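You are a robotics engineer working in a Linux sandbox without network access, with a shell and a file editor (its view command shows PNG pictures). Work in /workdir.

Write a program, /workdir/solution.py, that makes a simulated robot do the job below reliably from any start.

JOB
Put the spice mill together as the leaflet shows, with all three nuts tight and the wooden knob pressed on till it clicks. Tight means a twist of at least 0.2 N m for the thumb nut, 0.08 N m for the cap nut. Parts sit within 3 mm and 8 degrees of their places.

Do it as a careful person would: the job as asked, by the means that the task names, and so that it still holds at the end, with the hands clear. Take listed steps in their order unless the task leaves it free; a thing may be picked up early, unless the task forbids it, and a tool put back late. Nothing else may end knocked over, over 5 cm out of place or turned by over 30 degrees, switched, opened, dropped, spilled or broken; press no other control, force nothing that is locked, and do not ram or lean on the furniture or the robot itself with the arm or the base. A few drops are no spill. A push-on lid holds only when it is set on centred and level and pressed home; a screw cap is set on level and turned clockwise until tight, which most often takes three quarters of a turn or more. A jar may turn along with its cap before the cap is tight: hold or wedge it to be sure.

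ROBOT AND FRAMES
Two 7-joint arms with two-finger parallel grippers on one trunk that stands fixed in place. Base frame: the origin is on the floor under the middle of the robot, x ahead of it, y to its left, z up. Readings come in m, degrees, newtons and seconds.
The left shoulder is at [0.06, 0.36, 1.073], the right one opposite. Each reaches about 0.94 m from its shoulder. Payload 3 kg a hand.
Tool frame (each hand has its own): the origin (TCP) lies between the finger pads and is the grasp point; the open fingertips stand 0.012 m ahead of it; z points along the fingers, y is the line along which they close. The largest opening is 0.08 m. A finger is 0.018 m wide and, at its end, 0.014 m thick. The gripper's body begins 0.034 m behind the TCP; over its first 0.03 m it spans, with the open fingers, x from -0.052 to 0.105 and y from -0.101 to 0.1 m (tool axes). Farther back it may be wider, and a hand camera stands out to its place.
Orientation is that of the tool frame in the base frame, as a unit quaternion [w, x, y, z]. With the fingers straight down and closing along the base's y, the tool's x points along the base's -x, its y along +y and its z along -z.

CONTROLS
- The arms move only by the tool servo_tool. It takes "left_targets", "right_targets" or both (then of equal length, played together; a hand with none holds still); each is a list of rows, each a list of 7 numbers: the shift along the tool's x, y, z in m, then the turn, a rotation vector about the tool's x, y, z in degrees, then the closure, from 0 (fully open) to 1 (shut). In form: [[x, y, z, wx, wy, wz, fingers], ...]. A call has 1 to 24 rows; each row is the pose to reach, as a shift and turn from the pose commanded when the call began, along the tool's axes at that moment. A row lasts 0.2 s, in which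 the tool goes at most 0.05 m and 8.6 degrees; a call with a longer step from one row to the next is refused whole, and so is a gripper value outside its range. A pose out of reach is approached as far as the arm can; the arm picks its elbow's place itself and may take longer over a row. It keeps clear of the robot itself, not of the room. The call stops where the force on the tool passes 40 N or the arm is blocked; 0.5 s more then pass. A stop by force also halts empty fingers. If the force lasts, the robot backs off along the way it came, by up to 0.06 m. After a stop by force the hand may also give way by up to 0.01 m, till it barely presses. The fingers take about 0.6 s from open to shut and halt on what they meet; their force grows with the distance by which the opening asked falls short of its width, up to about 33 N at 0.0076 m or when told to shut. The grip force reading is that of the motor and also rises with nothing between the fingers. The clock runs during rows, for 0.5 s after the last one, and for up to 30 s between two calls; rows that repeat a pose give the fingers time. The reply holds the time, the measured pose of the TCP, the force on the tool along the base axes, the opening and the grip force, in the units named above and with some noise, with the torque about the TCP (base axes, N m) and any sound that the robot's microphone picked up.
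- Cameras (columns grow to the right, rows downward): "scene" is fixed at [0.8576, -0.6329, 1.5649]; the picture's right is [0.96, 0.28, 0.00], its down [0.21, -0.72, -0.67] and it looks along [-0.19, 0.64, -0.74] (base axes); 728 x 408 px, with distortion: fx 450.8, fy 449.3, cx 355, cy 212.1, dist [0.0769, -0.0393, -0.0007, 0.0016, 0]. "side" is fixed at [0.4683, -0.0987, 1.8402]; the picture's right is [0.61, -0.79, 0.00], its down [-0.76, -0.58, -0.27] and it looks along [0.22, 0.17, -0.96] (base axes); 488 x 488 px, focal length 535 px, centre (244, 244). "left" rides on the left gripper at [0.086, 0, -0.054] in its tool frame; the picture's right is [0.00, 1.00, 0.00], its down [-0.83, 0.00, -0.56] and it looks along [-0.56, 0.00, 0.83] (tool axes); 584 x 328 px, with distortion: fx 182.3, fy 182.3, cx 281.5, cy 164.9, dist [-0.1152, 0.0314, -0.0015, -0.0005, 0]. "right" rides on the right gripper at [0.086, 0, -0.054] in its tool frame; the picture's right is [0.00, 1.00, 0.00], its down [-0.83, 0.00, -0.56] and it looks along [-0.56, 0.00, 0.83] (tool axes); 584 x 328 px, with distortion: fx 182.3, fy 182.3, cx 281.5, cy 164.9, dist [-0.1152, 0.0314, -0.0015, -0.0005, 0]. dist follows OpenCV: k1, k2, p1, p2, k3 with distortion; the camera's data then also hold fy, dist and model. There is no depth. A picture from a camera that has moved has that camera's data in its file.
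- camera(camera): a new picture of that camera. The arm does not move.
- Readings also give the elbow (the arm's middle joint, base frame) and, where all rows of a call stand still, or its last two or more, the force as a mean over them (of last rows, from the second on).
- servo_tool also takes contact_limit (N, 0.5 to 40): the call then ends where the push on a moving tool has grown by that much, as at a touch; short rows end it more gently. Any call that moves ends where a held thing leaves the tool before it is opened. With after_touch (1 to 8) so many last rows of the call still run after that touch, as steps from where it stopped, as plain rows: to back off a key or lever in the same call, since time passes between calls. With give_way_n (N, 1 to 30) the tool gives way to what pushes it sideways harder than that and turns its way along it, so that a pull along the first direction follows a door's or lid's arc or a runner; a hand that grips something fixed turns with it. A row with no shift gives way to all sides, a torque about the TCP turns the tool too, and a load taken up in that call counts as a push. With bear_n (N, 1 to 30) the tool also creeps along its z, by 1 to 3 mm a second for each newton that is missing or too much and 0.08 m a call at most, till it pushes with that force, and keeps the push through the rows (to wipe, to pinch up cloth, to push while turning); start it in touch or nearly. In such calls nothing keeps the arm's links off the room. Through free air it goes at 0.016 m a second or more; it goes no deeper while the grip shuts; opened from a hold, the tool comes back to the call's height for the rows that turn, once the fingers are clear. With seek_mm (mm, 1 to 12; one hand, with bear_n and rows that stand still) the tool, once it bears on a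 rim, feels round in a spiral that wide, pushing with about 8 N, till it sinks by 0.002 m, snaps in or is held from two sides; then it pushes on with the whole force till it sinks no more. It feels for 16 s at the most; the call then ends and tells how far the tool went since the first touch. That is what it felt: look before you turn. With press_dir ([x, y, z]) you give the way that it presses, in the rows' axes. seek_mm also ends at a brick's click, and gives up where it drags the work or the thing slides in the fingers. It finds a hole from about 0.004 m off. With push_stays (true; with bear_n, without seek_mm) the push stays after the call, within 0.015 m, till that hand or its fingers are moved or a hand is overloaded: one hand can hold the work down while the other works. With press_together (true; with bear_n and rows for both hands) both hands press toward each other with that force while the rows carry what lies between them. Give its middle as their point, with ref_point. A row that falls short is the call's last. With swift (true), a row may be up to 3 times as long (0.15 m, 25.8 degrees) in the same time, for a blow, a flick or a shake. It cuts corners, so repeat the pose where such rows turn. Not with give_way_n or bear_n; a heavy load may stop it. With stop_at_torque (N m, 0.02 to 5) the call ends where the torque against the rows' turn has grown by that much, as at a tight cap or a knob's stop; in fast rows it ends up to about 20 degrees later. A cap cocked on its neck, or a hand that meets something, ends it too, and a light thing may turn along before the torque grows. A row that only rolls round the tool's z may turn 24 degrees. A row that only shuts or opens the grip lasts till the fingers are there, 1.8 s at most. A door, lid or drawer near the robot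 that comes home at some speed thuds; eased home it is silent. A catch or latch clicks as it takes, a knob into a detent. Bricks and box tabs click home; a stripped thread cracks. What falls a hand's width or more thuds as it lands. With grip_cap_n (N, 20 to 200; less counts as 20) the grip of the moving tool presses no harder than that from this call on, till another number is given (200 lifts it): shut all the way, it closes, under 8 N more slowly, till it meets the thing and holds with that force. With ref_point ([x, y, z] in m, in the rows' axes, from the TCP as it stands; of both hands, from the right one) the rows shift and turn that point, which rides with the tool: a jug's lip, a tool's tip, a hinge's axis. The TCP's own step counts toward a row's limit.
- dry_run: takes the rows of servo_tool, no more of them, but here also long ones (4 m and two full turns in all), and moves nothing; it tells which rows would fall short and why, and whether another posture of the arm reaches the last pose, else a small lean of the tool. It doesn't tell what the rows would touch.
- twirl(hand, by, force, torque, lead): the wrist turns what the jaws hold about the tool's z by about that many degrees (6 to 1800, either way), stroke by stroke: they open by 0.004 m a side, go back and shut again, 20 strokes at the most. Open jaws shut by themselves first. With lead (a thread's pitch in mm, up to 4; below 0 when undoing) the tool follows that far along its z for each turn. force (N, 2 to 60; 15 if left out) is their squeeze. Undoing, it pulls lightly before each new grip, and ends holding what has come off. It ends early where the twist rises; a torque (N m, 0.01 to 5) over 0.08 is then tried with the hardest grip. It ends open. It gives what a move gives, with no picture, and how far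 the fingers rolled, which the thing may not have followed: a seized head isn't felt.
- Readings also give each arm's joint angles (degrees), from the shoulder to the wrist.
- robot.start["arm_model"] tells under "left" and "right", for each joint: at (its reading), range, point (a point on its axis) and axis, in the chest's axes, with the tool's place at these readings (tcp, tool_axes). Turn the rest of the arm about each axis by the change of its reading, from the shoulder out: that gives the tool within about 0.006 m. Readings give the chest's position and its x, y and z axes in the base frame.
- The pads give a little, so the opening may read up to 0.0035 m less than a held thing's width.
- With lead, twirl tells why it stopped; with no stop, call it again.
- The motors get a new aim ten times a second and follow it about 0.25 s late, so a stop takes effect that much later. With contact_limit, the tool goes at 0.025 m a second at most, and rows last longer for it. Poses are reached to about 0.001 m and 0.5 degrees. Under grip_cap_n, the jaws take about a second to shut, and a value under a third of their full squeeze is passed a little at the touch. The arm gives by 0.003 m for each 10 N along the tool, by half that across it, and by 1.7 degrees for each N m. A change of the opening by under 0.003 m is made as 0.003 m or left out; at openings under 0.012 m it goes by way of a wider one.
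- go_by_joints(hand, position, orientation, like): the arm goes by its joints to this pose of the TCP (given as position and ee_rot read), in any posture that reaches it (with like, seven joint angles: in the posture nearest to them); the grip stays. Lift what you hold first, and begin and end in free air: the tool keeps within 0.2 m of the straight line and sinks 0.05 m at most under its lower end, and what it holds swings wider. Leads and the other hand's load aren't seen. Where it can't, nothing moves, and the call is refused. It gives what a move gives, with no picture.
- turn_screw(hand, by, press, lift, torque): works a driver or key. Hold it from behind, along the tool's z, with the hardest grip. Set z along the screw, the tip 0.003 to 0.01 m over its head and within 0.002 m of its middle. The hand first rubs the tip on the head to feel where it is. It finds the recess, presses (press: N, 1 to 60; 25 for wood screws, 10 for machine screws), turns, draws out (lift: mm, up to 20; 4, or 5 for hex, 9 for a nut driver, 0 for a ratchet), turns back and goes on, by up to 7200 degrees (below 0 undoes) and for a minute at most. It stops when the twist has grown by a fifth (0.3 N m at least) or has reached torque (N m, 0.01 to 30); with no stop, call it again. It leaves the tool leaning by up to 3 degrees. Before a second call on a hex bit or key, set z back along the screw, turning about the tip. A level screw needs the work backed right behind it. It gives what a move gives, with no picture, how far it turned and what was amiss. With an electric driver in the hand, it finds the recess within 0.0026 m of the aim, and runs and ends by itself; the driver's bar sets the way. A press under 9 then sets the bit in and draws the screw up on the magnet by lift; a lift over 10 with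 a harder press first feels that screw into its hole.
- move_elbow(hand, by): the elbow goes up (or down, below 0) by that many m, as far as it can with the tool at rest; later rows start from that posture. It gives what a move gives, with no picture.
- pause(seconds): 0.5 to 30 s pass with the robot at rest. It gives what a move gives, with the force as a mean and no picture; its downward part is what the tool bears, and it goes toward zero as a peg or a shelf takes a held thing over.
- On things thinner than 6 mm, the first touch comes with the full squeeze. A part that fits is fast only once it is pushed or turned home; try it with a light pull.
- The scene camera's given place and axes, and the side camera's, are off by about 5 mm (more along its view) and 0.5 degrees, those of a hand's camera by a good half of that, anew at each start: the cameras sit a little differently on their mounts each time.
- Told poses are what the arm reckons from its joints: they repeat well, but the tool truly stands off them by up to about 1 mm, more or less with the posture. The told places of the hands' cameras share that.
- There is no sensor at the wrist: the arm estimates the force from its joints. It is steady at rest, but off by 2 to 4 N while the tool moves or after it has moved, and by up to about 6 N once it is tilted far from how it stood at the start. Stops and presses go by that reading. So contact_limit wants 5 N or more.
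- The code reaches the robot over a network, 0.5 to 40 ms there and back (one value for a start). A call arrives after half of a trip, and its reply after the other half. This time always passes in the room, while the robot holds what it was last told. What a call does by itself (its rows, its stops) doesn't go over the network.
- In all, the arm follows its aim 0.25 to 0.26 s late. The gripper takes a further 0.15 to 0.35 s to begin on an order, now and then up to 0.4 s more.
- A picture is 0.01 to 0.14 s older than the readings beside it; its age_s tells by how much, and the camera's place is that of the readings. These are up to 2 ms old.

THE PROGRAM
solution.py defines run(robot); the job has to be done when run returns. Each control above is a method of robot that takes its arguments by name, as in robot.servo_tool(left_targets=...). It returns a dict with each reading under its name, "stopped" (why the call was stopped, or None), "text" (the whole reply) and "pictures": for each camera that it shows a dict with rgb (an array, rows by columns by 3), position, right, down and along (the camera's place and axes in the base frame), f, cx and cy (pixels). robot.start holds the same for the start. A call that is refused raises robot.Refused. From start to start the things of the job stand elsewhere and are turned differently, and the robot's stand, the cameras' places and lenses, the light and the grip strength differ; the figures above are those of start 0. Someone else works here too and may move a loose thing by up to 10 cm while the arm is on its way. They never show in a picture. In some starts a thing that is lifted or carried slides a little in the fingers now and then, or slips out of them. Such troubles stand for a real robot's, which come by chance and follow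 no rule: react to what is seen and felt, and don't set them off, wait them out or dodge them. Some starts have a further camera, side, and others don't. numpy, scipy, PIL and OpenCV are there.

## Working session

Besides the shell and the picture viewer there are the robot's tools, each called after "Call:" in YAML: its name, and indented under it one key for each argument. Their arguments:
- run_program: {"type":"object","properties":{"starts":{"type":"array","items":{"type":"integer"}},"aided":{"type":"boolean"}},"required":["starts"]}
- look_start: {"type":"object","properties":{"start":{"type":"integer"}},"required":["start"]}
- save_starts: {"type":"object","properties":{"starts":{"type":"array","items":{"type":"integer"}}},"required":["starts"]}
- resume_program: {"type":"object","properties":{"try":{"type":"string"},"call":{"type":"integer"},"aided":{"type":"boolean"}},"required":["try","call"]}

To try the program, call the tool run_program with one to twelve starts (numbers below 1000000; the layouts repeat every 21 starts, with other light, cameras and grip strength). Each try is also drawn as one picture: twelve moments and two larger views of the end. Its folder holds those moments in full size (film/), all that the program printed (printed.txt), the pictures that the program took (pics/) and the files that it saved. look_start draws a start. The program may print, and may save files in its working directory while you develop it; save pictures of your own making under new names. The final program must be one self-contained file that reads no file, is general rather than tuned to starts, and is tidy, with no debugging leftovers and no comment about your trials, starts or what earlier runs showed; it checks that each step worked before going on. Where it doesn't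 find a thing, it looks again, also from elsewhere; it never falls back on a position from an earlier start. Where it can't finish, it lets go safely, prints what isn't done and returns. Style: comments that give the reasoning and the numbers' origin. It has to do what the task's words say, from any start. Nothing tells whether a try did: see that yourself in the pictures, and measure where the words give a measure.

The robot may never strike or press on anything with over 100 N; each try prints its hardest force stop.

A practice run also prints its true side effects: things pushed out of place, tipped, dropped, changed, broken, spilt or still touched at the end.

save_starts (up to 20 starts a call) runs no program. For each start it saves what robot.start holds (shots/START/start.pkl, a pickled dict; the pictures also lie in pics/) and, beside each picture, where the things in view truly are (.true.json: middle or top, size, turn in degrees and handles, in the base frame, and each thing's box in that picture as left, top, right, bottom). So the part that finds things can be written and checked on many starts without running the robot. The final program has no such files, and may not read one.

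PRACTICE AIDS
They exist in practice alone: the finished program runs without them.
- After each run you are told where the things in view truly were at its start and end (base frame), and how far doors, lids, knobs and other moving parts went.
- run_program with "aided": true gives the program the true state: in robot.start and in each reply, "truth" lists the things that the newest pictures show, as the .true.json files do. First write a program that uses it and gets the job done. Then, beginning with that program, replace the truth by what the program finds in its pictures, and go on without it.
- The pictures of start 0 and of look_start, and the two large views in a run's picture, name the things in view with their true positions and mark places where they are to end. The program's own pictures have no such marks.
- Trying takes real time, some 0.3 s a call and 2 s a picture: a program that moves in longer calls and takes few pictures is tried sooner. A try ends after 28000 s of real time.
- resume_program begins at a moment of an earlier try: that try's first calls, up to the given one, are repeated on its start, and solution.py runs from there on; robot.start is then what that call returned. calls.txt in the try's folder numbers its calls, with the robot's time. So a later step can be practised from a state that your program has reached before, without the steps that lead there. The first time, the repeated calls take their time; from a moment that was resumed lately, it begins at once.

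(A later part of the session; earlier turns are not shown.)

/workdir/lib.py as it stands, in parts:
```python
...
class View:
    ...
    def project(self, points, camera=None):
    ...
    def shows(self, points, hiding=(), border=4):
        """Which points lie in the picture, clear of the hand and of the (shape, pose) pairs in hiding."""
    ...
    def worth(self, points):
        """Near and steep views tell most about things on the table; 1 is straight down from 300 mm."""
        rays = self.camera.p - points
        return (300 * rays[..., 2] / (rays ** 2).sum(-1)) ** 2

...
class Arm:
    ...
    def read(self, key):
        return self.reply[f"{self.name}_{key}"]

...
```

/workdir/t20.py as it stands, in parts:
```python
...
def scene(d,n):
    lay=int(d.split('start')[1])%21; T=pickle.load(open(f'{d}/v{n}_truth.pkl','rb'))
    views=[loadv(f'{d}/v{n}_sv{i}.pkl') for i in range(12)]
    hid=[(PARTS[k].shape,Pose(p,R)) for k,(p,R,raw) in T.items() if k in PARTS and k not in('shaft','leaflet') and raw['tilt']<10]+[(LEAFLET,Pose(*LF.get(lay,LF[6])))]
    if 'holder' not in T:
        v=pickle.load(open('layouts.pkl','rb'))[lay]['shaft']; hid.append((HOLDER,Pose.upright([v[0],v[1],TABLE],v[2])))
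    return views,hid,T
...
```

```bash
cd /workdir && cat src/i_hands.py
```

```text
class Hands(Eyes):
    """Taking parts up and setting them down."""

    def takes(self, part, holds, *ignoring):
        return grips(self.arms, part, part.pose, self.cloud(part, *ignoring), holds)

    def choices(self, part, *ignoring):
        """In how many ways part can be grasped, with the parts in ignoring taken away."""
        holds = [*part.holds, *part.spare_holds, *fallen_holds(part, part.pose)]
        return sum(len(costs) for costs in self.takes(part, holds, *ignoring).values())

    def feasible(self, options, pose):
        """The first of the plans in options, for a part at pose, that the arm's joints allow."""
        for plan in options[:40:4]:
            if all(plan.arm.posture(place @ plan.grip) is not None for place in (pose, plan.goal)):
                return plan
        return None

    def free_places(self, part, keep_clear, place, yaws):
        """Where part, standing as place says and turned by one of yaws, can be set down 5 mm or more from all else.
        For spots 50 mm apart, the roomiest and nearest first, a list of poses with the cost of their lack of room."""
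        spots = np.array([(x, y, TABLE) for x in range(630, 820, 15) for y in range(-320, 401, 15)], float)
        spots = spots[self.ground.find_simplex(spots[:, :2]) >= 0]
        vacant = np.ones(CELLS.shape[:2], np.uint8)
        vacant[cells_of(np.vstack([self.cloud(part), keep_clear]))] = 0
        free, skin = cv2.distanceTransform(vacant, cv2.DIST_L2, 5) * CELL, place(part.shape.skin[::3])
        gaps = np.transpose([free[cells_of(spots[:, None] + skin @ turn(Z, yaw).T)].min(1) for yaw in yaws])
        merit = np.minimum(gaps.max(1), 50) - 0.05 * np.linalg.norm(spots - part.pose.p, axis=1)
        chosen = []
        for index in np.argsort(-merit):
            if gaps[index].max() > 5 and all(flat(spots[index] - spots[other]) > 50 for other in chosen):
                chosen.append(index)
        return [[(max(20 - free, 0) / 3, Pose.upright(spots[index], yaw) @ place) for yaw, free in zip(yaws, gaps[index]) if free > 5]
                for index in chosen]

    def staging(self, part, keep_clear, seat, way):
        """A plan that stands part on a free spot, if seat is given on one from which it can be brought there."""
        cloud, takes = self.cloud(part), self.takes(part, [*part.holds, *part.spare_holds])
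        centred = Pose(-(part.shape.low + part.shape.high) / 2 * [1, 1, 0])
        yaws = part.pose.yaw + np.arange(0, part.period if part.period > 90 else 1, 20)
        for places in self.free_places(part, keep_clear, centred, yaws) if takes and part.shape is not SHAFT else ():
            options = []
            for lack, goal in places:
                first = plans(part, takes, goal, cloud)
                if first:
                    second = plans(part, grips(self.arms, part, goal, cloud, part.holds), seat, cloud, way) if seat else []
                    if second or not seat:
                        options.append((lack + first[0].cost + (second[0].cost if seat else 0), first, second, goal))
            for _, first, second, goal in sorted(options, key=lambda option: option[0])[:3]:
                plan = self.feasible(first, part.pose)
                if plan and (not seat or self.feasible(second, goal)):
                    return plan
        return None

    def turnings(self, part, pose, cloud):
        """The turns about the line of a pinch that take a fallen part from pose to one of its rests, the best first:
        a cost, the rest, the arm, the hold, and how the part stands when it is let go."""
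        found = []
        for ((arm, hold), costs), rest in itertools.product(grips(self.arms, part, pose, cloud, fallen_holds(part, pose)).items(), part.rests):
            ups = np.array([rest.R[2] @ turn(Z, spin) * sign for spin in range(0, 360, part.period) for sign in (1, -1)[:1 + part.reversible]])
            nearness, tilt = max(((ups @ hold.tool.R @ pointing(0, tilt)[2]).max(), tilt) for tilt in range(-30, 53, 2))
            amiss = np.degrees(np.arccos(min(nearness, 1)))
            place = Pose(R=pointing(0, tilt)) @ hold.tool.inverse()
            place = place.shifted(-place(part.shape.middle) * [1, 1, 0] - Z * place(part.shape.points)[:, 2].min())
            # Where the fingers would meet the table first, the part is let go a few millimetres over it.
            lift = max(0, 2 - headroom((place @ hold.tool).shifted(Z * TABLE), hand_boxes(hold.width)))
            if amiss < (35 if rest.lean > 12 else 21) and lift < 9:
                cost = costs[0] + 20 * ((rest.lean > 12) + (rest.lean > 135)) + rest.lean / 8 + amiss / 3 + lift
                found.append((cost, rest, arm, hold, place.shifted(Z * lift)))
        return sorted(found, key=lambda turning: turning[0])

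    def righting(self, part, keep_clear):
        """A plan that turns a fallen part toward upright. The hand tilts through 82 degrees at most, so what lies upside
        down is first laid on its side, and that in such a place and way that the next hold can be taken."""
        def promising(plan, rest):
            lying = Pose.upright([*plan.goal(part.shape.middle)[:2], TABLE], bearing(plan.goal.R[:, 2]) - bearing(rest.R[:, 2])) @ rest
            return (rest.lean < 12 or grips(self.arms, part, lying, cloud, part.holds)
                    or any(after.lean < 12 for _, after, *_ in self.turnings(part, lying, cloud)))

        cloud, options = self.cloud(part), []
        for cost, rest, arm, hold, place in self.turnings(part, part.pose, cloud)[:6]:
            for rank, places in enumerate(self.free_places(part, keep_clear, place, range(0, 360, 30))[:6]):
                options += [(Plan(cost + rank / 2 + lack + effort(arm, goal @ hold.tool, hold.width + 6, cloud), arm, hold.tool, hold.width, goal), rest)
                            for lack, goal in places]
        options = sorted((option for option in options if option[0].cost < np.inf), key=lambda option: option[0].cost)
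        hopeful = (plan for plan, rest in options[:60:2] if promising(plan, rest) and self.feasible([plan], part.pose))
        return next(hopeful, None) or self.feasible([plan for plan, _ in options], part.pose)

    def pick(self, part, plan):
        """Grasp part as plan says and lift it. False if it stands elsewhere than was thought, so that it needs a new plan."""
        arm, thought = plan.arm, part.pose
        arm.fingers(opening_for(plan.width))
        taking, placing = part.pose @ plan.grip, plan.goal @ plan.grip
        way = approach(part.pose, taking)
        self.travel(arm, taking.shifted(way * 48), taking, placing.shifted(Z * part.entry), placing)
        self.confirm(arm, part, 8)
        if flat(part.pose.p - thought.p) > 4 or part.pose.angle_to(thought) > 8:
            return False
        for height in (22, 0):
            if not arm.move((part.pose @ plan.grip).shifted(way * height), step=5, contact_limit=7):
                raise Mishap(f"the fingers did not get down to the {part.name}")
            self.confirm(arm, part, 1.5)
        arm.settle(part.pose @ plan.grip)
        arm.fingers(0)
        self.note("grasped", arm, plan.width)
        if arm.width < 1.5 or abs(arm.width - plan.width) > (5 if part.tipped else 2.5):
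            raise Mishap(f"the fingers did not get the {part.name}")
        if not self.over_seat(part):
            part.taken_from = part.pose
        # The pads have drawn the part to their middle.
        held = arm.pose.inverse() @ part.pose
        arm.load, arm.held, arm.girth = part, held.shifted(Y * (plan.grip.inverse().p[1] - held.p[1])), arm.width
        part.pose, part.astray = None, False
        if not arm.move(arm.pose.shifted(Z * 25), step=5, contact_limit=10):
            raise Mishap(f"the {part.name} was held up or lost")
        return True

    def lower(self, arm, tool, beyond=2.5):
        """Go down to tool until something bears the part; returns how far over tool that was."""
        for _ in range(4):
            before = arm.pose.p[2]
            arm.move(tool.shifted(-Z * beyond), step=4, contact_limit=6)
            if arm.lost or arm.short:
                raise Mishap(f"the {arm.load.name} was lost, or the arm fell short")
            # The force reading wanders by a few newtons, so a stop counts only if the hand then gets no farther.
            if arm.pose.p[2] < tool.p[2] + 1 or arm.pose.p[2] > before - 0.6:
                break
        return arm.pose.p[2] - tool.p[2]

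    def release(self, arm, way=Z, by=50):
        """Open the jaws a little and draw the hand away."""
        part, arm.load = arm.load, None
        part.pose = arm.pose @ arm.held
        arm.fingers(arm.width + 6)
        if not arm.withdraw(way * by):
            raise Mishap(f"the hand caught on something as it left the {part.name}")

    def set_down(self, arm, goal):
        """Let the held part go on the table, at goal."""
        part, tool = arm.load, goal @ arm.held.inverse()
        self.travel(arm, tool.shifted(Z * 30), tool)
        self.lower(arm, tool, 1.0)
        self.release(arm)
        part.pose = part.pose.shifted(Z * (goal.p[2] - part.pose.p[2]))

    def set_aside(self, part, keep_clear, seat=None, way=Z):
        """Move part to a free spot, away from the points of keep_clear. If it has fallen over, turn it toward upright.
        False if no hand can do so."""
        for _ in range(4):
            tipped = part.tipped
            plan = self.staging(part, keep_clear, seat, way) or (self.righting(part, keep_clear) if tipped else None)
            self.note("plan", part, plan)
            if plan is None:
                break
            if self.pick(part, plan):
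                self.set_down(plan.arm, plan.goal)
                if tipped:
                    self.examine(part, part.pose(part.shape.middle))
                else:
                    part.pose = Pose.upright(part.pose.p, part.pose.yaw)
                return True
        return False

    def make_room(self, part, keep_clear):
        """Set aside the one or two neighbours that keep the hand from part most; False if that does no good."""
        neighbours = sorted(self.movable(part), key=lambda other: flat(other.pose.p - part.pose.p))[:4]
        around = np.vstack([keep_clear, *(part.pose(part.shape.skin[::5]) + heading(way) * 45 for way in range(0, 360, 45))])
        now = self.choices(part)
        for count in (1, 2):
            gains = {group: self.choices(part, *group) for group in itertools.combinations(neighbours, count)}
            for group in sorted(gains, key=gains.get, reverse=True):
                if gains[group] > 1.2 * now and all(self.set_aside(other, around) for other in group):
                    return True
        return False

    def clear_way(self, swept, *but):
        """Set aside the loose parts that stand within 4 mm of the points of swept."""
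        tree = cKDTree(swept)
        for _ in range(10):
            blocking = [part for part in self.movable(*but) if tree.query(part.pose(part.shape.skin))[0].min() < 4]
            if not blocking:
                return
            if not any(self.set_aside(part, swept) for part in blocking) and not self.make_room(blocking[0], swept):
                break
        raise Mishap(f"the {blocking[0].name} stands in the way")

    def open_way(self, part, options, swept, way=Z):
        """Choose how to slide part over the points of swept, and clear the way for it and for the hand. An option is a cost,
        an arm, the jaws' opening and the tool's poses; to set parts aside for the hand counts as 10 more."""
        def cost(option, cloud):
            extra, arm, opening, poses = option
            return extra + max(effort(arm, pose, opening, cloud, way) for pose in poses)

        everything, fixed = self.cloud(part), self.cloud(part, *self.movable())
        best = min(options, key=lambda option: min(cost(option, everything), cost(option, fixed) + 10))
        self.note("way", part, best[1].name, best[2], cost(best, everything), cost(best, fixed))
        if cost(best, fixed) == np.inf:
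            raise Mishap(f"the {part.name} is out of reach")
        _, arm, opening, poses = best
        self.clear_way(np.vstack([swept, *(hand_points(pose, opening) for pose in poses)]), part)
        return arm, opening, part.pose.inverse() @ poses[0]

    def rake(self, bar):
        """The bridge can be pinched only from the side or from above, where the arm's reach is short.
        Fingers that point outward reach farther: they go down behind it, one on each side of its middle, and draw it nearer."""
        out, fixed = bar.pose.R[:, 1] * np.sign(bar.pose.R[0, 1]), self.cloud(*self.loose())
        pull = next((d for d in range(10, 150, 10) if grips(self.arms, bar, bar.pose.shifted(-out * d), fixed, bar.holds)), 140) + 10
        options = []
        for arm, tilt, opening, aside in itertools.product(self.arms, (25, 35, 45, 52), (60, 30), (0, -0.2, 0.2, -0.4, 0.4)):
            # The fingertips' lowest corners run 2 mm over the table, and their backs meet the bar's upper edge.
            sin, cos = np.sin(np.radians(tilt)), np.cos(np.radians(tilt))
            touch = Pose(bar.pose(X * aside * opening) + out * (13 + 8 * sin / cos + 9 * cos - 12 * sin) + Z * (2 + 9 * sin + 12 * cos),
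                         pointing(bearing(out), tilt))
            options.append((tilt / 20 + abs(aside) * 5 + 60 / opening, arm, opening, [touch.shifted(out * d) for d in np.linspace(6, -pull, 5)]))
        arm, opening, behind = self.open_way(bar, options, np.vstack([bar.pose(BRIDGE.skin) - out * d for d in range(0, pull + 22, 4)]))
        arm.fingers(opening)
        self.travel(arm, (bar.pose @ behind).shifted(Z * 45))
        self.confirm(arm, bar, 8)
        touch = (bar.pose @ behind).shifted(-out * 6)
        if not arm.move(bar.pose @ behind, step=5, contact_limit=7):
            raise Mishap("the fingers did not get behind the bridge")
        # At full stretch the force reading may end the pull early; the bridge is then drawn on in another round.
        arm.move(touch.shifted(-out * pull), step=5, contact_limit=15)
        bar.pose = bar.pose.shifted(out * min(0, (arm.pose.p - touch.p) @ out))
        arm.move(arm.pose.shifted(out * 4), arm.pose.shifted(out * 4 + Z * 45))
        self.confirm(arm, bar, 8)

    def fetch(self, part, seat, way=Z, keep_clear=np.zeros((0, 3))):
        """Get part into a hand, held so that it can go to seat; returns the plan."""
        for _ in range(12):
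            if part.pose is None:
                raise Mishap(f"the {part.name} was not found")
            # The shaft can't stand by itself, so if it has fallen it goes straight from the table to its seat.
            takes = self.takes(part, fallen_holds(part, part.pose) if part.shape is SHAFT and part.tipped else [] if part.tipped else part.holds)
            plan = self.feasible(plans(part, takes, seat, self.cloud(part), way), part.pose)
            self.note("plan", part, plan)
            if plan:
                if self.pick(part, plan):
                    return plan
            elif not self.set_aside(part, keep_clear, seat, way) and not self.make_room(part, keep_clear):
                if part.shape is not BRIDGE:
                    break
                self.rake(part)
        raise Mishap(f"the {part.name} could not be taken")
```

```bash
cd /workdir && cat src/j_job.py; cat t20.py
```

```text
def spiral(step, rings):
    """Offsets round a point, nearest first."""
    return [heading(360 * (k + 0.5 * ring) / (6 * ring)) * step * ring for ring in range(1, rings + 1) for k in range(6 * ring)]


class Job(Hands):
    """The steps of the leaflet."""

    def draw_case(self):
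        """Nuts are turned by the upright left hand, which reaches 795 mm from its shoulder. While a stud stands farther off,
        slide the case nearer by the wall beside the drawer's slot: pulled higher up, it would tip."""
        def reach(shift):
            hovers = self.case.pose([[STUDS[0], 0, 216], [STUDS[1], 0, 216], [0, 0, 248]])
            return max(stretch(self.arms[0].shoulder, Pose(point + shift, pointing(0))) for point in hovers)

        for _ in range(3):
            if reach(0) < 714:
                return
            case, fixed = self.case.pose, cKDTree(self.cloud(self.case, *self.movable()))
            plate, out = case(CASE.skin[CASE.skin[:, 2] < 30]), -case.R[:, 1]
            shifts = (heading(way) * by for by in range(6, 130, 3) for way in (160, 170, 150, 180, 190, 200))
            shift = next((shift for shift in shifts if reach(shift) < 709 and fixed.query(plate + shift)[0].min() > 5), None)
            if shift is None:
                break
            # At these tilts the fingers get so far into the slot, under its upper edge.
            pinch = [case @ Pose([x, depth - 52, 30.7], pointing(90, tilt)) for x in (-45.4, 45.4) for tilt, depth in ((55, 8), (50, 6))]
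            options = [(0, arm, 56, [tool, tool.shifted(shift), tool.shifted(shift + out * 30)]) for arm in self.arms for tool in pinch]
            arm, _, grip = self.open_way(self.case, options, np.vstack([plate + shift * share for share in (0.3, 0.6, 1, 1.3)]), out)
            self.note("draw", arm, shift, 0, grip)
            arm.fingers(56)
            self.travel(arm, (case @ grip).shifted(out * 45 + Z * 20), case @ grip, (case @ grip).shifted(shift + out * 45))
            self.see_case(arm.look())
            grip = self.case.pose @ grip
            if arm.move(grip.shifted(out * 30), grip, step=5, contact_limit=7):
                # The case takes about 14 N to slide, and lags by the arm's give.
                arm.fingers(0)
                arm.move(grip.shifted(shift + 5 * unit(shift)), step=3, contact_limit=35)
                arm.fingers(56)
                self.note("drawn", arm, shift, arm.pose.p - grip.p)
                self.move_case(self.case.pose.shifted((arm.pose.p - grip.p) * [1, 1, 0] - 2 * unit(shift)))
            arm.withdraw(out * 30)
            arm.withdraw(out * 15 + Z * 20)
            self.see_case(self.overlook(arm, 60), 12)
        if reach(0) >= 714:
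            raise Mishap("the case stands too far off")

    def gauge(self, arm, level):
        """Find how far the shaft has slid down in the fingers, which pictures show poorly: stand it on the point level."""
        tool = Pose(level, (arm.pose @ arm.held).R) @ arm.held.inverse()
        above = tool.shifted(Z * 45)
        arm.move(arm.pose.shifted(Z * (above.p[2] - arm.pose.p[2])), above, step=5, contact_limit=10)
        slid = self.lower(arm, tool)
        self.note("gauge", arm, slid)
        arm.held = arm.pose.inverse() @ (arm.pose @ arm.held).shifted(-Z * slid)
        arm.move(arm.pose.shifted(Z * 30))

    def feel_in(self, arm, goal, level=None):
        """Lower the held part to goal. Where it catches, try again a little to the side or, if it is keyed, turned.
        With level, a flat place near by, first make sure that it has not just slid in the fingers."""
        part = arm.load
        tool = goal.shifted(Z * part.short) @ arm.held.inverse()
        lift = 13 if part.shape is KNOB else 2  # the crank's end springs back up
        over, lowest, trials = part.entry + 2 - part.short - lift, np.inf, [(np.zeros(3), 0)]
        for _ in range(45):
            offset, spin = trials.pop(0)
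            aim = tool.turned(Z, spin, goal.p).shifted(offset)
            arm.settle(aim.shifted(Z * (over + lift)), 0.5)
            over = self.lower(arm, aim)
            self.note("insert", arm, part, over + part.short, offset, spin)
            if over < 0.6 * (part.ledge - part.short):
                return
            if level is not None:
                self.gauge(arm, level)
                return self.feel_in(arm, goal)
            if over < lowest - 3:
                # The fits leave half a millimetre all round, which steps of 0.9 mm can't miss.
                keyed = part.shape in (CONE, CRANK) and over + part.short < part.ledge + 6
                lowest, trials = over, [(offset, spin + by) for by in (10, -10, 20, -20, 30) if keyed] + [(offset + by, spin) for by in spiral(0.9, 3)]
            arm.move(arm.pose.shifted(Z * lift))
            if not trials:
                break
        raise Mishap(f"the {part.name} does not go onto its place")

    def mount(self, part):
        """Bring part down the shaft, a stud or the crank's pin to its seat."""
        if part.seated:
            return
        goal = self.case.pose @ self.seat_of(part)
        if part.shape is CRANK:
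            goal = min((goal.turned(Z, spin) for spin in (0, -60, 60)), key=lambda goal: self.fence(goal)[0])
        plan = self.fetch(part, goal.shifted(Z * part.short))
        arm = plan.arm
        tool = plan.goal @ arm.held.inverse()
        hover = tool.shifted(Z * (part.entry + 8 - part.short))
        self.travel(arm, hover.shifted(Z * 16), tool)
        arm.move(hover, step=5, contact_limit=7)
        view = self.sight(arm)
        if part.shape is KNOB:
            self.arms[0].heard = self.arms[1].heard = ""
            self.see_crank(view, 5, [(KNOB, arm.pose @ arm.held)])
        # Of all the turns at which the part fits, take the nearest to how it is held.
        seat = self.case.pose @ self.seat_of(part)
        spin = (arm.pose @ arm.held).yaw - seat.yaw
        self.feel_in(arm, seat.turned(Z, spin - wrap(spin, 60 if part.shape is CRANK else part.period)),
                     self.case.pose([0, -41, 84]) if part.shape is SHAFT else None)
        self.release(arm)
        self.inspect(arm, part, 0.45)
        if not part.seated:
            raise Mishap(f"the {part.name} is not down on its place")
        if part.shape is CONE:
            self.parts["shaft"].pose = Pose.upright(self.parts["shaft"].pose.p, part.pose.yaw)

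    def slide_in(self, drawer):
        """Slide the drawer most of the way into its slot."""
        def tool(across, out, up, tip=0):
            return self.case.pose @ drawer.seat.shifted([across, -out, up]).turned(X, tip) @ arm.held.inverse()

        if drawer.seated:
            return
        case = self.case.pose
        lane = np.vstack([(case @ drawer.seat.shifted(-Y * out))(DRAWER.skin) for out in (120, 92, 52)])
        self.clear_way(lane, drawer)
        arm = self.fetch(drawer, case @ drawer.seat.shifted(-Y * 14), -case.R[:, 1], lane).arm
        self.travel(arm, tool(0, 90, 12), tool(0, 90, 0), tool(0, 0, 0))
        self.sight(arm)
        # The slot is hardly 1.5 mm higher than the drawer, so its far end, tipped down by a degree, rides in on the base plate.
        for across, up in ((0, 0), (0.9, 0), (-0.9, 0), (0, -1), (0, 1), (1.8, 0), (-1.8, 0), (1, -1), (-1, -1), (1, 1), (-1, 1), (0, 2), (0, -2)):
            arm.settle(tool(across, 86, up + 0.8, -1), 0.5)
            entered = arm.move(tool(across, 72, up + 0.8, -1), step=2.5, contact_limit=6)
            self.note("slide", arm, drawer, entered, across, up)
            if arm.lost:
                raise Mishap("the drawer was lost")
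            # The fingers stand 10 mm ahead of the drawer's front panel, so they let go 14 mm out.
            for _ in range(3 * entered):
                if arm.move(tool(across, 14, up + 0.2), step=4, contact_limit=7):
                    break
            self.note("slid", arm, drawer, (self.case.pose @ drawer.seat).inverse()((arm.pose @ arm.held).p))
            if flat(arm.pose.p - tool(across, 14, 0).p) < 20:
                drawer.seated = True
                return self.release(arm, -case.R[:, 1], 40)
        arm.move(tool(0, 90, 2), step=4, contact_limit=10)
        raise Mishap("the drawer does not go into its slot")

    def push_home(self, drawer):
        """Push the drawer's front panel, on both sides of its knob, until the case stops it."""
        into, touch = self.case.pose.R[:, 1], drawer.seat @ Pose([0, -25.5, 36], pointing(90, 45))
        arm = min(self.arms, key=lambda arm: strain(arm, self.case.pose @ touch) + 5 * (arm not in self.working))
        arm.fingers(36)
        self.travel(arm, (self.case.pose @ touch).shifted(-into * 50), self.case.pose @ touch)
        self.see_case(arm.look())
        home = self.case.pose @ touch
        for _ in range(3):
            arm.move(home.shifted(into * 3), step=3, contact_limit=6)
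            out = (home.p - arm.pose.p) @ into
            self.note("pushed", arm, drawer, out)
            arm.move(arm.pose.shifted(-into * 8))
            if out < 1.5:
                break
        drawer.pose = (self.case.pose @ drawer.seat).shifted(-into * max(out, 0))
        arm.withdraw(-into * 20)
        if out > 2.5:
            raise Mishap("the drawer is not home")

    def over_nut(self, nut, toward, alone=True):
        """Bring the upright left hand's open fingers round nut, with the camera toward that bearing."""
        arm = self.arms[0]
        arm.fingers(36)
        tool = Pose(nut.pose([0, 0, 17]), pointing(toward))
        (self.travel if alone else self.go)(arm, tool.shifted(Z * 43), tool)
        self.see_case(arm.look())
        self.confirm(arm, nut, 2.5)
        tool = Pose(nut.pose([0, 0, 17]), tool.R)
        if not arm.move(tool, step=5, contact_limit=7):
            raise Mishap(f"the fingers did not get round the {nut.name}")
        arm.settle(tool, 0.4)
        return arm

    def run_down(self, arm, nut, least, stroke):
        """Turn nut down its thread, 6 turns of 1 mm, until the twist has twice in a row passed least (N m)."""
        upright, stops, begun = arm.pose.R, 0, nut.turned
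        while stops < 2 or nut.turned < 1800:
            if stops > 3 or nut.turned > max(begun, 2160) + 2400:
                raise Mishap(f"the {nut.name} does not come tight")
            # A third more than least is asked, and a tenth more if the grip or the crank's hexagon won't bear that.
            # While the nut runs freely a light squeeze does, which drags the mill about less.
            arm.reply = self.robot.twirl(hand=arm.name, by=float(np.clip(2050 - nut.turned, 90, stroke)), lead=1.0,
                                         force=15 if nut.turned < 2000 else 60, torque=least * (1.35 if nut.turned < 3300 else 1.1))
            self.note("twirl", arm, nut.turned)
            stops = stops + 1 if "torque asked" in str(arm.reply["stopped"]) else 0
            nut.turned += max(arm.reply.get("fingers rolled", 0), 10)
            nut.pose = Pose([*nut.pose.p[:2], TABLE + nut.seat.p[2] + max(6 - nut.turned / 360, 0)])
            arm.move(Pose(nut.pose([0, 0, 17]), upright), contact_limit=10)
        arm.withdraw(Z * 45)

    def tighten_thumb_nut(self, nut):
        self.run_down(self.over_nut(nut, bearing(nut.pose.p - self.arms[0].shoulder) + 130), nut, 0.2, 900)

    def fence(self, crank):
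        """The cost and the pose of the right hand round the end of a crank at that pose. Its wrist bends best
        at 45 degrees to the line from its shoulder, and up to 24 degrees off the crank its fingertips clear the bar."""
        shoulder = self.arms[1].shoulder
        poses = {skew: Pose.upright(crank([85, 0, -2]), crank.yaw + skew) @ Pose(X * 5, pointing(0, -55)) for skew in range(-24, 25, 4)}
        return min(((abs(wrap(pose.yaw - bearing(shoulder - crank.p) - 45)) / 5 + abs(skew) / 10 + max(stretch(shoulder, pose) - 690, 0), pose)
                    for skew, pose in poses.items()), key=lambda option: option[0])

    def tighten_cap_nut(self, cap):
        """The shaft would turn along with the cap nut, so the right hand has the crank's end between its fingers.
        It comes from the side and low: until the cap nut is down, that end hangs by up to 19 mm."""
        right, crank = self.arms[1], self.parts["crank"]
        right.fingers(70)
        self.see_crank(self.see_case(self.overlook(right, crank.seat.p[2])), 20)
        fence = self.fence(crank.pose)[1]
        out = heading(fence.yaw)
        self.travel(right, fence.shifted(out * 25 + Z * 40), fence)
        if not right.move(fence, step=5, contact_limit=7):
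            raise Mishap("the fingers did not get round the crank")
        right.fingers(26)
        self.note("fenced", right)
        self.working = list(self.arms)
        # Strokes of a quarter turn keep the two hands' cameras apart.
        self.run_down(self.over_nut(cap, fence.yaw + 225, alone=False), cap, 0.08, 90)
        right.fingers(50)
        right.withdraw(out * 40)

    def aim(self, crank):
        """Carry the crank's end, by its pin or its knob, round until it points along the bridge, as on the leaflet."""
        def grasped(hold, by=0.0):
            return crank.pose.turned(Z, by) @ hold.tool

        knob = self.parts["knob"]
        self.see_crank(self.see_case(self.overlook(self.working[0], crank.seat.p[2])), 20)
        by, cloud = wrap(self.case.pose.yaw - crank.pose.yaw), self.cloud(crank, knob)
        width, height = (25.8, 41) if knob.seated else (5.9, 27)
        holds = [hold for toward in ALL_ROUND for hold in pinches(width, (85, 0, height), (35, 25), [0], toward)]
        cost, arm, hold = min(((hold.cost + max(effort(arm, grasped(hold, angle), width + 16, cloud) for angle in (0, by / 2, by)), arm, hold)
                               for arm in self.arms for hold in holds), key=lambda option: option[0])
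        self.note("aim", arm, by, cost)
        if cost == np.inf:
            raise Mishap("no hand can get at the crank")
        for tolerance in (1.3, 1.3, 2, 4):  # 1.3 degrees are 2 mm at the knob
            arm.fingers(width + 16)
            self.travel(arm, grasped(hold).shifted(Z * 35), grasped(hold), grasped(hold, by))
            self.see_crank(self.see_case(arm.look()), 5)
            by = wrap(self.case.pose.yaw - crank.pose.yaw)
            self.note("aim", by)
            if abs(by) < tolerance:
                return
            if not arm.move(grasped(hold), step=5, contact_limit=7):
                raise Mishap("the fingers did not get round the crank's end")
            arm.fingers(0)
            # The shaft lags by the 10 degrees of slack in the crank's hexagon; going past the mark and back lines it up too.
            stops = [0, by - 10, by + 10, by] if abs(by) > 6 else [0, by]
            arm.play([grasped(hold, angle) for a, b in zip(stops, stops[1:]) for angle in np.linspace(a, b, int(abs(b - a) / 3) + 2)[1:]], contact_limit=15)
            arm.settle(grasped(hold, by), 0.4)
            self.turn_crank(crank.pose.turned(Z, wrap(arm.winding(arm.pose) - arm.winding(grasped(hold)))))
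            self.note("aimed", arm)
            arm.fingers(width + 16)
            arm.withdraw(Z * 35)
        raise Mishap("the crank does not stay where it is turned")

    def press(self, knob):
        """Press on the knob's top with the shut fingertips until it clicks; in a grip it would slide first."""
        crank, arm = self.parts["crank"], self.arms[1]
        arm.fingers(0)
        self.see_crank(self.see_case(self.overlook(arm, knob.seat.p[2])), 20)
        # The tilted fingertips' lowest edge lies along the crank, because the knob's top leans out by 6 mm as the crank gives.
        R, outward = pointing(crank.pose.yaw + 90, 25), crank.pose.R[:, 0]
        touch = Pose(knob.pose([0, 0, 38]) - R @ [-9, 0, 12], R)
        self.travel(arm, touch.shifted(Z * 15), touch)
        arm.move(touch.shifted(Z * 2), step=5, contact_limit=7)
        way = [touch.shifted(outward * min(depth / 2, 6) - Z * depth) for depth in range(0, 34, 2)]
        for force in (22, 30, 34):
            if not any("snap" in each.heard for each in self.arms):
                arm.play(way, contact_limit=force)
                self.note("press", arm, arm.pose.p - touch.p)
                arm.move(way[6], touch.shifted(Z * 2), step=3)
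        arm.withdraw(Z * 30)
        if not any("snap" in each.heard for each in self.arms):
            raise Mishap("the knob did not click")

    def let_go(self):
        """Put back what is held, take note of what was lost, and lift the open hands."""
        for arm in list(self.working):
            arm.reply = self.robot.pause(seconds=0.5)
            part = arm.load
            if part and not arm.lost:
                if part.shape is SHAFT and part.taken_from.lean < 12:
                    self.travel(arm, part.taken_from.shifted(Z * 50) @ arm.held.inverse())
                    self.confirm(arm, self.parts["holder"], 8)
                    self.feel_in(arm, Pose(self.parts["holder"].pose([0, 0, 7]), part.taken_from.R), self.parts["holder"].pose([18, 0, 26]))
                    self.release(arm)
                else:
                    self.set_down(arm, part.taken_from)
                part.astray = True
                continue
            if part:
                arm.load, part.pose, part.astray = None, arm.pose @ arm.held, True
                if not self.over_seat(part):
                    part.pose = None
            arm.fingers(arm.width + 8)
            if arm.pose.p[2] < 1000:
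                arm.withdraw(Z * 45)

    def attempt(self, step, *things):
        """Do a step. After a mishap, look the table over anew and try again."""
        for self.setbacks in range(8):
            try:
                if self.setbacks:
                    self.let_go()
                if self.setbacks or self.ground is None:
                    self.survey()
                step(*things)
                return True
            except (Mishap, self.robot.Refused, ValueError) as mishap:
                self.note("mishap", mishap)
                print(f"setback: {mishap}")
        return False

    def steps(self):
        """What is to be done, in the leaflet's order: a description, a method and its arguments."""
        part = self.parts
        yield "bring the case within reach", self.draw_case
        yield "slide the drawer in", self.slide_in, part["drawer"]
        yield "push the drawer home", self.push_home, part["drawer"]
        for name in ("shaft", "cone", "ring", "hopper", "bridge", "bush", "thumb nut", "second thumb nut"):
            yield f"mount the {name}", self.mount, part[name]
        for name in ("second thumb nut", "thumb nut"):
            yield f"tighten the {name}", self.tighten_thumb_nut, part[name]
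        for name in ("spacer", "crank", "cap nut"):
            yield f"mount the {name}", self.mount, part[name]
        yield "tighten the cap nut", self.tighten_cap_nut, part["cap nut"]
        yield "turn the crank along the bridge", self.aim, part["crank"]
        yield "set the knob on", self.mount, part["knob"]
        yield "press the knob home", self.press, part["knob"]
        yield "check the crank's turn", self.aim, part["crank"]

    def finish(self):
        """Leave with empty hands, clear of the table."""
        for _ in range(3):
            try:
                self.let_go()
                return [self.park(arm) for arm in list(self.working)]
            except (Mishap, self.robot.Refused) as mishap:
                print(f"setback: {mishap}")


def run(robot):
    job = Job(robot)
    steps = list(job.steps())
    while steps and job.attempt(*steps[0][1:]):
        job.note("done", steps[0])
        steps.pop(0)
    job.finish()
    print("not done: " + "; ".join(step[0] for step in steps) if steps else "the spice mill is put together")
exec(open('lib.py').read()); exec(open('dv.py').read().split('_servo=')[0])
import sys,glob
LF=pickle.load(open('leaflets.pkl','rb')); PARTS=make_parts()
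class ShaftSearch(Search):
    def __init__(self, views, part, hiding):
        self.views, self.part, self.hiding, self.layers = views, part, hiding, []
        for view in views:
            grey, disc = np.log(view.smooth.mean(2) + 20), cv2.getStructuringElement(cv2.MORPH_ELLIPSE, (11, 11))
            lines = cv2.morphologyEx(grey, cv2.MORPH_CLOSE, disc) - cv2.morphologyEx(grey, cv2.MORPH_OPEN, disc)
            lines = cv2.GaussianBlur(np.float32(ramp(lines, 0.1, 0.35) * ramp(view.tones[1], 0.3, 0.18)), (0, 0), 1.2)
            self.layers.append(np.dstack([lines, lines, np.ones_like(lines)]) * cv2.erode(view.uncovered(hiding), np.ones((5, 5)))[..., None])
    def ranked(self, rests, near=None):
        levels = np.arange(4, 110, 4.0)
        volume = np.dstack([next(self.swept(level)) for level in levels])
        if near is not None:
            volume *= (np.hypot(*(CELLS - near)[..., :2].T).T < 100)[..., None]
        peaks = np.argwhere(volume == maximum_filter(volume, 4))
        peaks = peaks[np.argsort(-volume[tuple(peaks.T)])[:300]]
        points = CELLS[peaks[:, 0], peaks[:, 1]] + Z * levels[peaks[:, 2], None]
        a, b = points[np.array([pair for pair in cKDTree(points).query_pairs(110) if np.linalg.norm(points[pair[0]] - points[pair[1]]) > 30]).T]
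        along = unit(b - a)
        line = ((a + b) / 2)[:, None] + along[:, None] * np.arange(-110, 111, 5)[:, None]
        seen = map_coordinates(volume, np.moveaxis((line - CELLS[0, 0] - Z * 4) / [CELL, CELL, 4], -1, 0), order=1)
        sums = np.lib.stride_tricks.sliding_window_view(seen, 27, axis=1).mean(2)
        found, tried = [], []
        for index in np.argsort(-sums.max(1)):
            middle = line[index, sums[index].argmax() + 13]
            if len(tried) < 4 and all(np.linalg.norm(middle - other) > 50 for other in tried):
                tried.append(middle)
                for axis in (along[index], -along[index]):
                    side = unit(np.cross(Z, axis))
                    found.append((*self.judge(Pose(middle - axis * 65, np.c_[np.cross(side, axis), side, axis])),sums[index].max()))
        return sorted(found, key=lambda found: -found[0])
    def judge(self, pose):
        middle = pose([0, 0, 65])
        hiding = [(other, place) for other, place in self.hiding if flat(place.p - middle) < 200]
        views = sorted(self.views, key=lambda view: -view.shows(pose(SHAFT.skin[::7]), hiding).mean() * view.worth(middle))[:3]
        for along,across in ((14,2),(3,0)):
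            up, side, axis = pose.R.T
            pose, quality = fit(views, SHAFT, pose, [("slide", axis, along), ("slide", side, across), ("slide", up, across), ("spin", up, 0, middle), ("spin", side, across, middle)], hiding)
        return quality, pose
def scene(d,n):
    lay=int(d.split('start')[1])%21; T=pickle.load(open(f'{d}/v{n}_truth.pkl','rb'))
    views=[loadv(f'{d}/v{n}_sv{i}.pkl') for i in range(12)]
    hid=[(PARTS[k].shape,Pose(p,R)) for k,(p,R,raw) in T.items() if k in PARTS and k not in('shaft','leaflet') and raw['tilt']<10]+[(LEAFLET,Pose(*LF.get(lay,LF[6])))]
    if 'holder' not in T:
        v=pickle.load(open('layouts.pkl','rb'))[lay]['shaft']; hid.append((HOLDER,Pose.upright([v[0],v[1],TABLE],v[2])))
    return views,hid,T
if __name__=='__main__':
  for d,n in [a.split(':') for a in sys.argv[1:]]:
    views,hid,T=scene('runs/'+d,n); t0=time.time()
    print(d,n,T['shaft'][2]['centre'],T['shaft'][2]['tilt'],T['shaft'][2]['yaw'])
    S=ShaftSearch(views,PARTS['shaft'],hid)
    for q,P,s in S.ranked(None)[:5]: print('  ',round(q,2),round(s,2),P([0,0,65]).round(1),round(P.lean,1),round(bearing(P.R[:,2])))
    print(time.time()-t0)
```

```bash
cd /workdir && cat sv.py; time python t20.py 035_start74:044 033_start24:101 034_start54:170; grep -c "FAKE SLIDE" runs/035_*/log.txt; grep -h "gauge" runs/035_*/log.txt | cut -c1-200
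```

```text
"""sv.py out.png file...: overlay saved single views, cropped round the part"""
import sys
exec(open('lib.py').read()); exec(open('dv.py').read().split('import builtins')[0])
P=make_parts(); tiles=[]
for f in sys.argv[2:]:
    v=loadv(f); m=getattr(v,'meta',None)
    items=[(P[m[0]].shape,Pose(m[1],m[2]))] if m and len(m)>2 else []
    overlay(v,items,'/tmp/o',4); im=cv2.imread('/tmp/o.png')
    c=v.project(items[0][1](items[0][0].middle))*4 if items else np.array(im.shape[1::-1])/2
    x,y=np.clip(c.astype(int),[350,280],[im.shape[1]-350,im.shape[0]-280])
    t=im[y-280:y+280,x-350:x+350].copy(); cv2.putText(t,f[-40:],(5,20),0,0.6,(255,0,0),2); tiles.append(t)
while len(tiles)%2: tiles.append(tiles[0]*0)
cv2.imwrite(sys.argv[1],np.vstack([np.hstack(tiles[i:i+2]) for i in range(0,len(tiles),2)]))
035_start74 044 [0.776, 0.162, 0.751] 97 116.0
   0.56 0.55 [787.5 143.9 762. ] 115.3 116
   0.54 0.55 [786.8 146.6 756.6] 80.6 -64
   0.44 0.64 [969.8 218.2 793.9] 42.9 125
   0.35 0.67 [799.9 112.7 811.7] 156.8 114
   0.34 0.67 [801.7 105.7 814.4] 15.7 -65
3.649064540863037
033_start24 101 [0.785, 0.343, 0.77] 66 -45.0
   0.39 0.42 [571.5  72.5 790.6] 32.2 -6
   0.39 0.42 [571.1  74.7 789.7] 148.7 173
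   0.38 0.47 [761.7 323.6 757.1] 166.2 -106
   0.38 0.47 [761.2 326.5 774.4] 11.2 73
   0.34 0.43 [567.  464.2 784.9] 146.1 154
3.182616949081421
034_start54 170 [0.784, 0.219, 0.771] 90 -58.0
   0.4 0.61 [753.8 194.  801.8] 13.2 -45
   0.4 0.61 [752.1 194.8 772.1] 171.2 146
   0.36 0.43 [580.2 -97.2 805.6] 147.2 161
   0.32 0.43 [588.2 -95.6 818.6] 33.1 -10
   0.3 0.43 [579.3 512.4 788.6] 31.7 -18
3.303460121154785
runs/035_start64/log.txt:0
runs/035_start66/log.txt:0
runs/035_start67/log.txt:0
runs/035_start68/log.txt:1
runs/035_start70/log.txt:1
runs/035_start71/log.txt:1
runs/035_start74/log.txt:1
runs/035_start75/log.txt:0
runs/035_start76/log.txt:1
runs/035_start79/log.txt:0
runs/035_start81/log.txt:0
runs/035_start83/log.txt:1
  gauge t=238 p=[747.6  90.7 924.2] F=[-0.2 -1.7  1.8] Mz=0.02 w=9.0 g=43.7  the force on the tool changed by as much as was a  14.21
  gauge t=206 p=[732.1  90.8 924.3] F=[ 1.  -0.3  0.5] Mz=0.02 w=9.2 g=26.8  the force on the tool changed by as much as was a  13.81
real	0m10.709s
user	0m13.999s
sys	0m0.502s
```

```bash
cd /workdir && cat > t21.py <<'EOF'
exec(open('t20.py').read().split("if __name__")[0])
tiles=[]
for d,n in [a.split(':') for a in sys.argv[1:]]:
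    views,hid,T=scene('runs/'+d,n); c=np.array(T['shaft'][2]['centre'])*1000
    vs=sorted(views,key=lambda v:-v.worth(c)*v.shows(c[None])[0])[:3]
    row=[]
    for v in vs:
        x,y=np.clip(v.project(c).astype(int),[80,60],[584-80,328-60])
        row.append(cv2.resize(v.rgb[y-60:y+60,x-80:x+80].astype(np.uint8),None,fx=3,fy=3,interpolation=cv2.INTER_CUBIC)[...,::-1])
    tiles.append(np.hstack(row))
cv2.imwrite('o.png',np.vstack(tiles))
EOF
python t21.py 035_start74:044 033_start24:101 034_start54:170
```

```text
(no output)
```

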